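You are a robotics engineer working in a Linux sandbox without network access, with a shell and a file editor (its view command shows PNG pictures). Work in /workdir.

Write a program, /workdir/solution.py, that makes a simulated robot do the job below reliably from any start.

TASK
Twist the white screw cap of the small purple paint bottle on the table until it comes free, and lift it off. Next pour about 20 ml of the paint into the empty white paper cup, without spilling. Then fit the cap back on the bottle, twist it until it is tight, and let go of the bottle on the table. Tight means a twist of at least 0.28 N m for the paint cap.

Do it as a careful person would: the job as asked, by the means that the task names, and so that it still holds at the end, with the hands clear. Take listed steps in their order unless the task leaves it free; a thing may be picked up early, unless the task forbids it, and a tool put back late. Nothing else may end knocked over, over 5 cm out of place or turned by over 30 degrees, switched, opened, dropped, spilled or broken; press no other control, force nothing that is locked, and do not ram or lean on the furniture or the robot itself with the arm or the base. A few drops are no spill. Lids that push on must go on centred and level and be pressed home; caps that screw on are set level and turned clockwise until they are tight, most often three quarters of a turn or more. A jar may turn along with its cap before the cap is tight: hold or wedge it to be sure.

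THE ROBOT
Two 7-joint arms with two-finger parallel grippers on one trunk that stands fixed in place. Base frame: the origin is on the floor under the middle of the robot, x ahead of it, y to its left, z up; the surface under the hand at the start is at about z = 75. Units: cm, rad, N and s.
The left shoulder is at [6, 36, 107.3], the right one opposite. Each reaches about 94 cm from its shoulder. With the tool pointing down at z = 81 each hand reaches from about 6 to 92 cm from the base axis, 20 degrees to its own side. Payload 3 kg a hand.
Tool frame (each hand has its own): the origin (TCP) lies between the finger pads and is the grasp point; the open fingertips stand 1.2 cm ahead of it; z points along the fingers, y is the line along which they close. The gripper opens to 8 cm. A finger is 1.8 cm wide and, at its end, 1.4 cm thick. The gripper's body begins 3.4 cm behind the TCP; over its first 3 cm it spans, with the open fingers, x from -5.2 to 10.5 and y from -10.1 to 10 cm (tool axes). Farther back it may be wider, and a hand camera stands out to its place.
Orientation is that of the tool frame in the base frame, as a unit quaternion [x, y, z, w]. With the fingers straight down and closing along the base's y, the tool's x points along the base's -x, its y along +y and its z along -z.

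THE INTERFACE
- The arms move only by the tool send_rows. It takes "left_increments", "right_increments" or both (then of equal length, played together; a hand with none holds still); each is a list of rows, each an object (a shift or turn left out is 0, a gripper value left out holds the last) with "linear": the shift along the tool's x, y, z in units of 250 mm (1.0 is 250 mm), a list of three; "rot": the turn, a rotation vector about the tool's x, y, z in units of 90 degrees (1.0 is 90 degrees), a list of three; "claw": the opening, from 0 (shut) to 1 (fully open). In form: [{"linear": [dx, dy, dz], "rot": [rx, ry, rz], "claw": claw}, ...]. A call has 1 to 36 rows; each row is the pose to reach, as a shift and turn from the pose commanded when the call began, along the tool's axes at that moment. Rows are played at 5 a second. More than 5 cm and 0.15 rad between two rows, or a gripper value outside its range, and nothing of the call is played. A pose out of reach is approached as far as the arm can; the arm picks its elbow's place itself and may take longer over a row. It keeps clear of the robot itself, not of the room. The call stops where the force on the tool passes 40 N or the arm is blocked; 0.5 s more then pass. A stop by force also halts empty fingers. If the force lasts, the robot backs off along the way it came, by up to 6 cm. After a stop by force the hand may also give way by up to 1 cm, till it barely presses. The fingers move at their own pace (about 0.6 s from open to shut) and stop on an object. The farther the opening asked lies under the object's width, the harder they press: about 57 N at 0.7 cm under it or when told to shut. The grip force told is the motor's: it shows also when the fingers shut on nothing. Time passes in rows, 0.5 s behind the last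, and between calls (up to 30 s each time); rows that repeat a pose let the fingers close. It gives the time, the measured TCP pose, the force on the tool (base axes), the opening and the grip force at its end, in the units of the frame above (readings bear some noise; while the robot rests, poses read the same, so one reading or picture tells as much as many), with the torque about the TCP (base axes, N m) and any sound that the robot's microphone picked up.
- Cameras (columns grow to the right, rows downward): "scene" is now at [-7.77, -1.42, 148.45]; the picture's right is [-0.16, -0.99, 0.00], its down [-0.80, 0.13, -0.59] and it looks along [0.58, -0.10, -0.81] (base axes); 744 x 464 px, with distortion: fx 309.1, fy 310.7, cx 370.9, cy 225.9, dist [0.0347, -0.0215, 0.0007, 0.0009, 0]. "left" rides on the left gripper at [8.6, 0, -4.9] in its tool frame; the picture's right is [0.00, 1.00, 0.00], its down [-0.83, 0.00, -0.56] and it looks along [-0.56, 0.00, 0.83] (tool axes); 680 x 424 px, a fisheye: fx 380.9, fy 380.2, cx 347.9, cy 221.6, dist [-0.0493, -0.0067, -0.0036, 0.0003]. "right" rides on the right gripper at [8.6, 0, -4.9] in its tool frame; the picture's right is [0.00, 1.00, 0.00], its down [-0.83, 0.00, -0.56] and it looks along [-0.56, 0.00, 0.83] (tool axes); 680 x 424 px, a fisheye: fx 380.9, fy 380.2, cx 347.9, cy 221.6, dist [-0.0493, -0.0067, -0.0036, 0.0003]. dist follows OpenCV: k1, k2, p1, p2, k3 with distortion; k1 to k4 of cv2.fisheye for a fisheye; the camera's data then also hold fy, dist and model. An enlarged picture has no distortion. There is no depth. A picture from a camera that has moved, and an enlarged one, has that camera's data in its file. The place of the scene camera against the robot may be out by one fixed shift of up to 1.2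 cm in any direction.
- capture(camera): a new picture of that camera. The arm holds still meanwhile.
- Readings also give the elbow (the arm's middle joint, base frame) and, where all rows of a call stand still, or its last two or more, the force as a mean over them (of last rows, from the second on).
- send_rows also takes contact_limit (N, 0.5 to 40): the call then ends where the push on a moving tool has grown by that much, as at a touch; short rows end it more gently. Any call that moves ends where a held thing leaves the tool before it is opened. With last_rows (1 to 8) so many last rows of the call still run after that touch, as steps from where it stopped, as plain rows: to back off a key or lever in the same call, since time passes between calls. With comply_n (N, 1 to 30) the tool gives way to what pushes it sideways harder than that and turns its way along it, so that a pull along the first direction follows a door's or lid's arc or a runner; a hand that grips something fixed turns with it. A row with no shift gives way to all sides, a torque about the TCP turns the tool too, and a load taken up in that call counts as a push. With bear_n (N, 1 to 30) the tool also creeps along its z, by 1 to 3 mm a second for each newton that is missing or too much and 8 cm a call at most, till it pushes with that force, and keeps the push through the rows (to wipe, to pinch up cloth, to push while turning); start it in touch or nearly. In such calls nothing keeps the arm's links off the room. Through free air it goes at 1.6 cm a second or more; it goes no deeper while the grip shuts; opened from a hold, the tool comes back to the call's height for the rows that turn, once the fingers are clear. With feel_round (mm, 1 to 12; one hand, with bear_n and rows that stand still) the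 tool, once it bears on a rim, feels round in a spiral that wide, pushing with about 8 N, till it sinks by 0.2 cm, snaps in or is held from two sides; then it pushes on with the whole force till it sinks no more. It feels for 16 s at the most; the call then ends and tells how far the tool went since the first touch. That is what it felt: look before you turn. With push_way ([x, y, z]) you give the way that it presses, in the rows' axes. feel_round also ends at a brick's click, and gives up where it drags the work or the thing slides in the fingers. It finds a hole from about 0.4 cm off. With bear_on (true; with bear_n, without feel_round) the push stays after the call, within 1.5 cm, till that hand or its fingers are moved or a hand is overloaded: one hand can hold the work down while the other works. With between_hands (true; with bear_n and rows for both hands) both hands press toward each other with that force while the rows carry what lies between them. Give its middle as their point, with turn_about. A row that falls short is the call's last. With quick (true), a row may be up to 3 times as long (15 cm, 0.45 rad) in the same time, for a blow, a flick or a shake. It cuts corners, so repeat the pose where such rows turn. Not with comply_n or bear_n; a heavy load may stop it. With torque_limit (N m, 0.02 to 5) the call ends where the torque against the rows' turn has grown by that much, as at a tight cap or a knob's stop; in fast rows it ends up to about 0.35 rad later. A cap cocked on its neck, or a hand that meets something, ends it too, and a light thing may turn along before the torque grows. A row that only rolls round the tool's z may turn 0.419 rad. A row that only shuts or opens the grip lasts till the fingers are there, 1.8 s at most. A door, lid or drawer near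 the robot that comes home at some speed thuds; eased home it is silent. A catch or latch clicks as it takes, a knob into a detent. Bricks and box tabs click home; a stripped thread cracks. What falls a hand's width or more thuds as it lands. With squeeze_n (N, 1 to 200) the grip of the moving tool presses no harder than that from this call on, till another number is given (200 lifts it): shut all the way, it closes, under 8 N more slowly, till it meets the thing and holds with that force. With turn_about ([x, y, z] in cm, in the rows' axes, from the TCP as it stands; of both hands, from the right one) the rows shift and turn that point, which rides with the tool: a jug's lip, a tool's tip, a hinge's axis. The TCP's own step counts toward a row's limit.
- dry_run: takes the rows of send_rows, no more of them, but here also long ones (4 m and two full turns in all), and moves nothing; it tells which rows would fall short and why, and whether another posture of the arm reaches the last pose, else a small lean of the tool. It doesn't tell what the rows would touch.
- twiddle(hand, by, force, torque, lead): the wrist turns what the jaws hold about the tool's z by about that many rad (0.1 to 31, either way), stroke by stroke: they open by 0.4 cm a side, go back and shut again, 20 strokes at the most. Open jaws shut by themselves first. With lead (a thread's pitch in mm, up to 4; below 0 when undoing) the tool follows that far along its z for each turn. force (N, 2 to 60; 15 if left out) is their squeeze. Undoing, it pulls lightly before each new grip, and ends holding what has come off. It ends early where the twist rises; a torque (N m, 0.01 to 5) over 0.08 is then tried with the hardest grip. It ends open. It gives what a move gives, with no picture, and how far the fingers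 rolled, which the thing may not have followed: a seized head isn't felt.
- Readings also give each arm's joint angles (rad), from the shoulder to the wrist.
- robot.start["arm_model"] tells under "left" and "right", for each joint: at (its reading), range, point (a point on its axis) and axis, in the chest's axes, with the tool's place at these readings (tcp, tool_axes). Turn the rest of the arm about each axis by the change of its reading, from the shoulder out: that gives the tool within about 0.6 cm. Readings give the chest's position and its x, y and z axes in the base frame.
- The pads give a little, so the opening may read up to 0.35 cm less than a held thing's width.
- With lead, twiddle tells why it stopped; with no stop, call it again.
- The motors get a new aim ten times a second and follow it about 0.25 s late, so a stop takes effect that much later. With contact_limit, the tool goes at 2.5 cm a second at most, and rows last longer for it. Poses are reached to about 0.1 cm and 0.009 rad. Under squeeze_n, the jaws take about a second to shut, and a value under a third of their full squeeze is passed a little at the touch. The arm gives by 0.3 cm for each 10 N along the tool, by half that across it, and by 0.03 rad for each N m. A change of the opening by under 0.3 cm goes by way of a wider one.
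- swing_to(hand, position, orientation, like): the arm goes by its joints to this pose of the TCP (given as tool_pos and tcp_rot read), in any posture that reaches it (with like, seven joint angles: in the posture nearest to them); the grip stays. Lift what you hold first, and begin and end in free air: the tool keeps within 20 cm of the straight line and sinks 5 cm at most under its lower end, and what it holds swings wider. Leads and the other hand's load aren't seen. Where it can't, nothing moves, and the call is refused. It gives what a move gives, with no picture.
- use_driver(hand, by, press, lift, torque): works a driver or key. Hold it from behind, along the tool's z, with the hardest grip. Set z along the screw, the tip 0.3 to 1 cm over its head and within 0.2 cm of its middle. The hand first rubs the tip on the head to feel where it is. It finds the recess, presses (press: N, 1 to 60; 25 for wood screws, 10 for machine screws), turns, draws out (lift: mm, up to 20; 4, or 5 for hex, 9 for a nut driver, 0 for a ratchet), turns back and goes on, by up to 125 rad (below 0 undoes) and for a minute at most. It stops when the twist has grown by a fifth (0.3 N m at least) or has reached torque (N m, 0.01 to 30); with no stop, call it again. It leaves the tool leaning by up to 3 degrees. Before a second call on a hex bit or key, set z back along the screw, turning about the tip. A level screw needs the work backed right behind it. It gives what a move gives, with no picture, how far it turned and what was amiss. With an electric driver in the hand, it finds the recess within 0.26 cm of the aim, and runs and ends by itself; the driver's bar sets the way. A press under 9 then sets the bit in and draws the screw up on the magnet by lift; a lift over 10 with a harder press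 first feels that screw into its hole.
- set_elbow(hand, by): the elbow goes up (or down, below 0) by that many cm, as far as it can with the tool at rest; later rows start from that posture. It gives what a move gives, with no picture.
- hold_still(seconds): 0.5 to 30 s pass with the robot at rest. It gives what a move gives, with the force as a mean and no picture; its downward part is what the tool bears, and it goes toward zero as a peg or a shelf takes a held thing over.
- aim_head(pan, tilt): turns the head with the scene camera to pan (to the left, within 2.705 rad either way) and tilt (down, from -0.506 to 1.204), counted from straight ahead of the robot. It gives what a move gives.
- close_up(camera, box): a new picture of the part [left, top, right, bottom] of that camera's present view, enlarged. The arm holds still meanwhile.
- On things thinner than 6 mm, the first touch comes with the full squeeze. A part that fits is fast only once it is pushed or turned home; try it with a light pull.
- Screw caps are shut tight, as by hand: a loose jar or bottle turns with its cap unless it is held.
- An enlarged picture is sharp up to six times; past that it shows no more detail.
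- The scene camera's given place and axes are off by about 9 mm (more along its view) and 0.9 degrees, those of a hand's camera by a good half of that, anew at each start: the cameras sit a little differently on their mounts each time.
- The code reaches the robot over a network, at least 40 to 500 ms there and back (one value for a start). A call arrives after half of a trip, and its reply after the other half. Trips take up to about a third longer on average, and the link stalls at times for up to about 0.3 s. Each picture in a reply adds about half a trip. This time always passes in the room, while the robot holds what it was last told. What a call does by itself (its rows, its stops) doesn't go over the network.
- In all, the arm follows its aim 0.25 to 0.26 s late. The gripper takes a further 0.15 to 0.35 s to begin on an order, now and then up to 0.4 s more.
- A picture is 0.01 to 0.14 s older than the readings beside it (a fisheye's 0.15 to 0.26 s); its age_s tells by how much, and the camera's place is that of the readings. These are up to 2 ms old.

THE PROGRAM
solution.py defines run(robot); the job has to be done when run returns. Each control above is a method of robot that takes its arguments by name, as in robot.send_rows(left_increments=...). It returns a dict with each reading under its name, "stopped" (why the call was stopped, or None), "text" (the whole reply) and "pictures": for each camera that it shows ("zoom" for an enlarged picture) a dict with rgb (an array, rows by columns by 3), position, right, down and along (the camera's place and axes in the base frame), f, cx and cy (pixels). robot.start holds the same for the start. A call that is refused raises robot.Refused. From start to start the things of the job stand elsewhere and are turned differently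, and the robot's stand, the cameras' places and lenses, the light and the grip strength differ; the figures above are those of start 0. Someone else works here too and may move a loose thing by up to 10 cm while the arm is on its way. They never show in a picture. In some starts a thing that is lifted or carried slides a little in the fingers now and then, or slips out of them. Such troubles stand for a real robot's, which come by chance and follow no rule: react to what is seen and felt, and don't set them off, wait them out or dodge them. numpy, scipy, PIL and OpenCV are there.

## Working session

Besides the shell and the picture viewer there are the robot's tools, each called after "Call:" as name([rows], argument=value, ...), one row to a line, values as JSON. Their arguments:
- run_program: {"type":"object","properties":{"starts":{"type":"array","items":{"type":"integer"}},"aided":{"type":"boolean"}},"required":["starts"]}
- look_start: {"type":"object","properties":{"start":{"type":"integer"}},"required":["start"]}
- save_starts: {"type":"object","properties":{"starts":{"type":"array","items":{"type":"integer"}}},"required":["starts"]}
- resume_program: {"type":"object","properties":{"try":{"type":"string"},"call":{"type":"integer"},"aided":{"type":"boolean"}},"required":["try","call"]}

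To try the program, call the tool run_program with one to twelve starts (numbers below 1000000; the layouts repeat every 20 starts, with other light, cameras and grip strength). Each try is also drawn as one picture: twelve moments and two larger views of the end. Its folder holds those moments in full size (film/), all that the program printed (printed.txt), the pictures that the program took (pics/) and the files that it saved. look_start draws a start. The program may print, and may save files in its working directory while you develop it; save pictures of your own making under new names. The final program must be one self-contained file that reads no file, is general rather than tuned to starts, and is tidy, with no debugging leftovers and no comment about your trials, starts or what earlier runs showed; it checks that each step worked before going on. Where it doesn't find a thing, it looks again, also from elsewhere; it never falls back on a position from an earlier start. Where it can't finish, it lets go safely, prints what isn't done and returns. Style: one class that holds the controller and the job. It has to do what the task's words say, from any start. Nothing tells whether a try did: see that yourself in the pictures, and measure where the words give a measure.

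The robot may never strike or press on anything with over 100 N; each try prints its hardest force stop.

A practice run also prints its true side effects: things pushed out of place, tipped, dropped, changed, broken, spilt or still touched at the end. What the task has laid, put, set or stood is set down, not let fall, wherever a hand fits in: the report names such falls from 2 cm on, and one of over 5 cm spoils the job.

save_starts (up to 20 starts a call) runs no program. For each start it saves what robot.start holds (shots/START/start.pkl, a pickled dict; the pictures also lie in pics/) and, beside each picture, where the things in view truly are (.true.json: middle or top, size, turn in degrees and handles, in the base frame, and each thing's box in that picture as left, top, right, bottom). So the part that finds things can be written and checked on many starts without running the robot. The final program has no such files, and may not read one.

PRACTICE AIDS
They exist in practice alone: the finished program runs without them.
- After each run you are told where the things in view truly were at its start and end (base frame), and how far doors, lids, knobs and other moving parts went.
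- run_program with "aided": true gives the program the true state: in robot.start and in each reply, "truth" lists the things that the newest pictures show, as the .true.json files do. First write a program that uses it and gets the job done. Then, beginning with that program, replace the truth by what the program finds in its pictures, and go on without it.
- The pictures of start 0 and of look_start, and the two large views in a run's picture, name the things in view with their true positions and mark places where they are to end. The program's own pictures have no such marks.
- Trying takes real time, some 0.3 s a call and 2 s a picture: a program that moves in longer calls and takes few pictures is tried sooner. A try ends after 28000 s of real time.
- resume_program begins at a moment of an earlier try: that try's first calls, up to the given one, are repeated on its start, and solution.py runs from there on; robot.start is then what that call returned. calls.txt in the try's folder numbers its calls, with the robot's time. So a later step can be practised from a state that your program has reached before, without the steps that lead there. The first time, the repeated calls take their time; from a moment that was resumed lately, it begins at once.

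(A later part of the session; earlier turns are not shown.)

View /workdir/dev/end17.png

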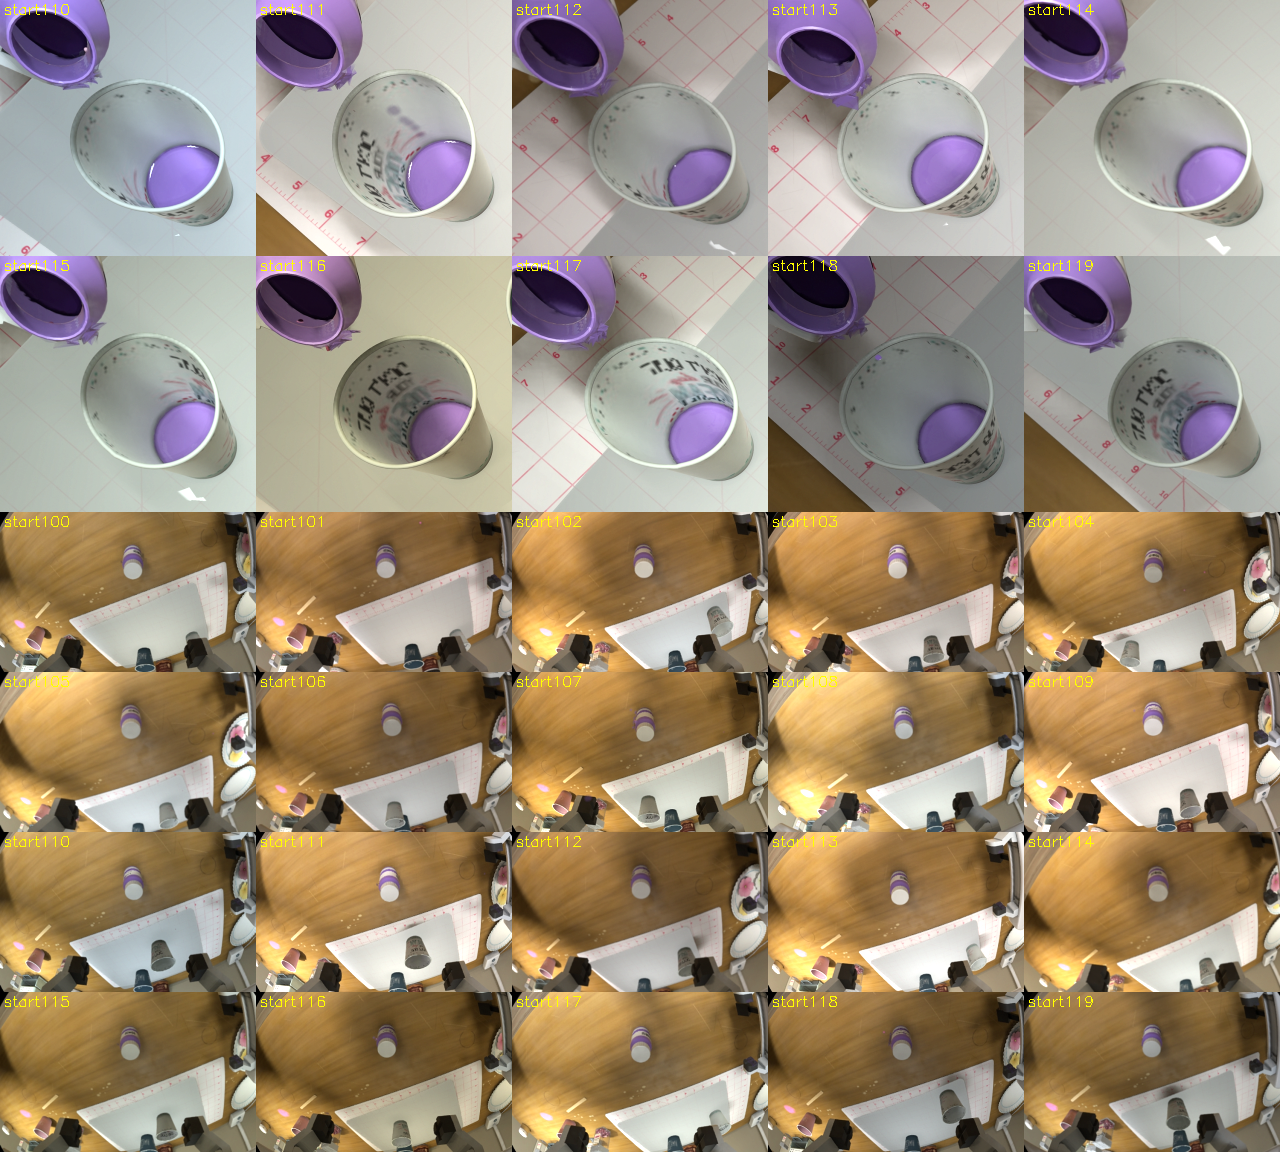

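View /workdir/dev/slips17.png

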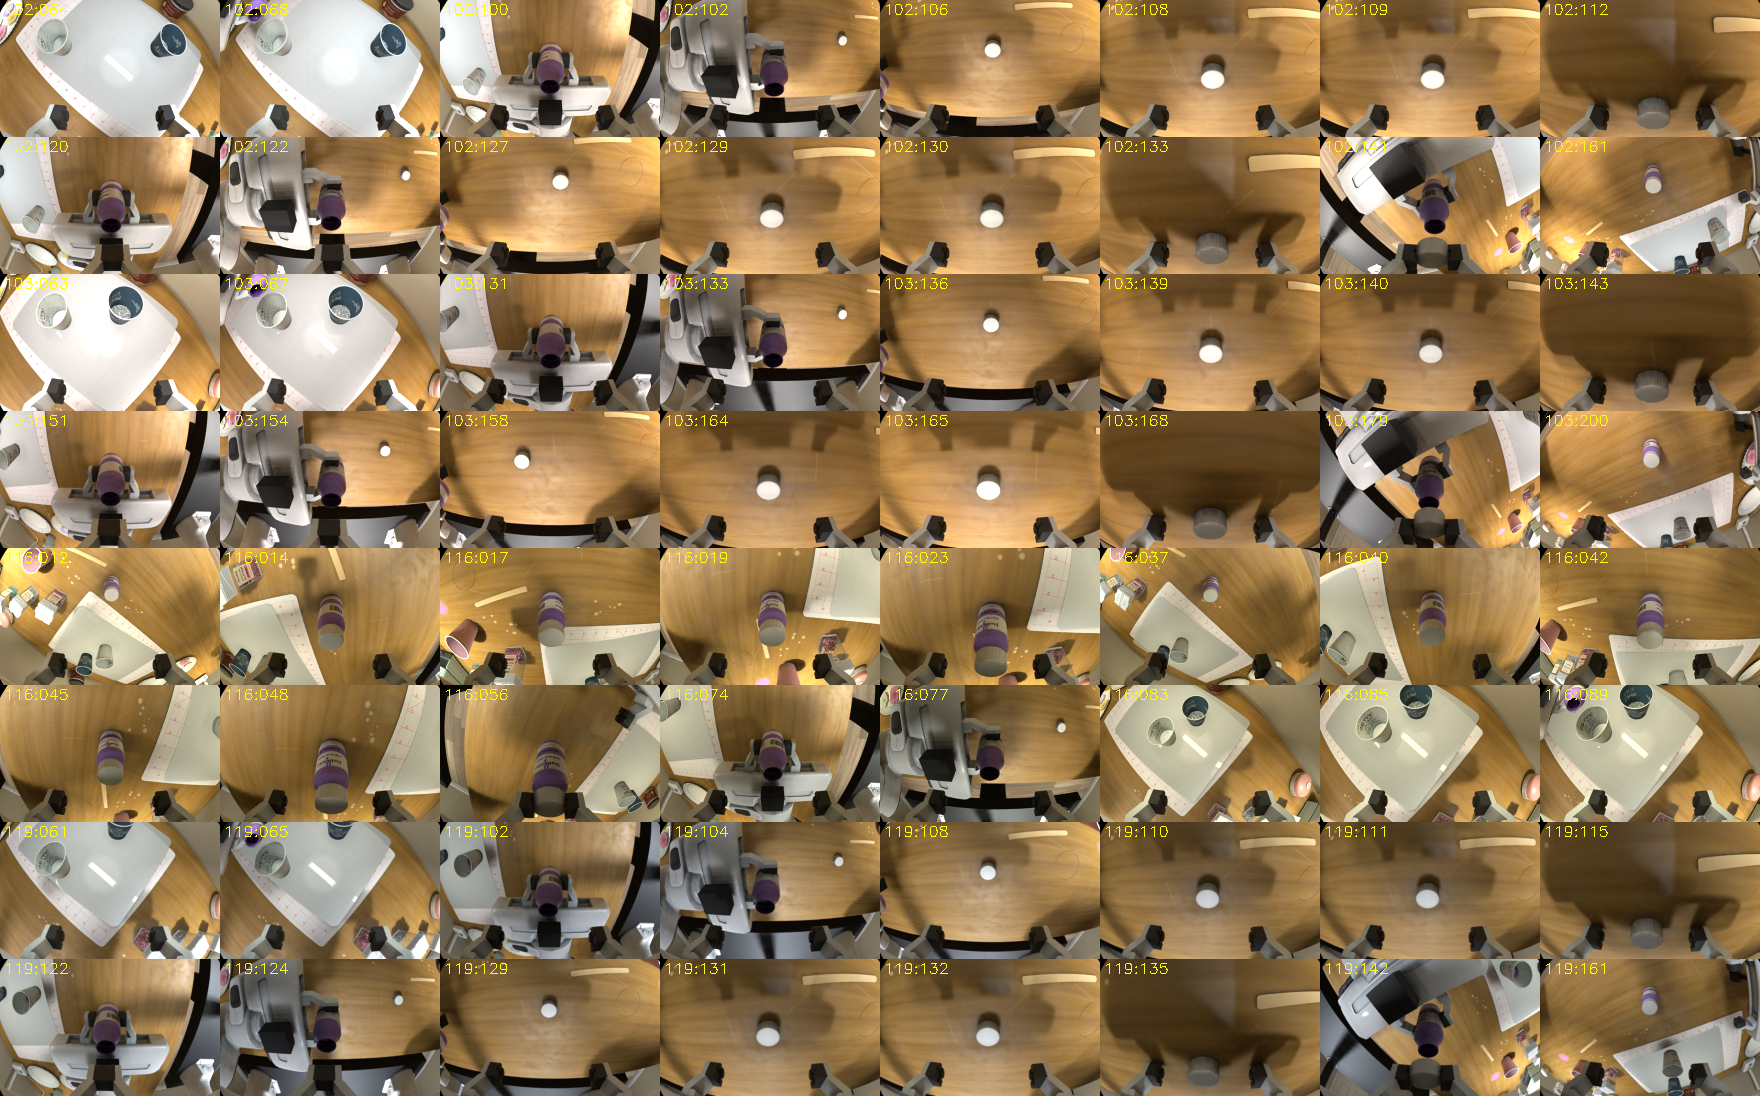

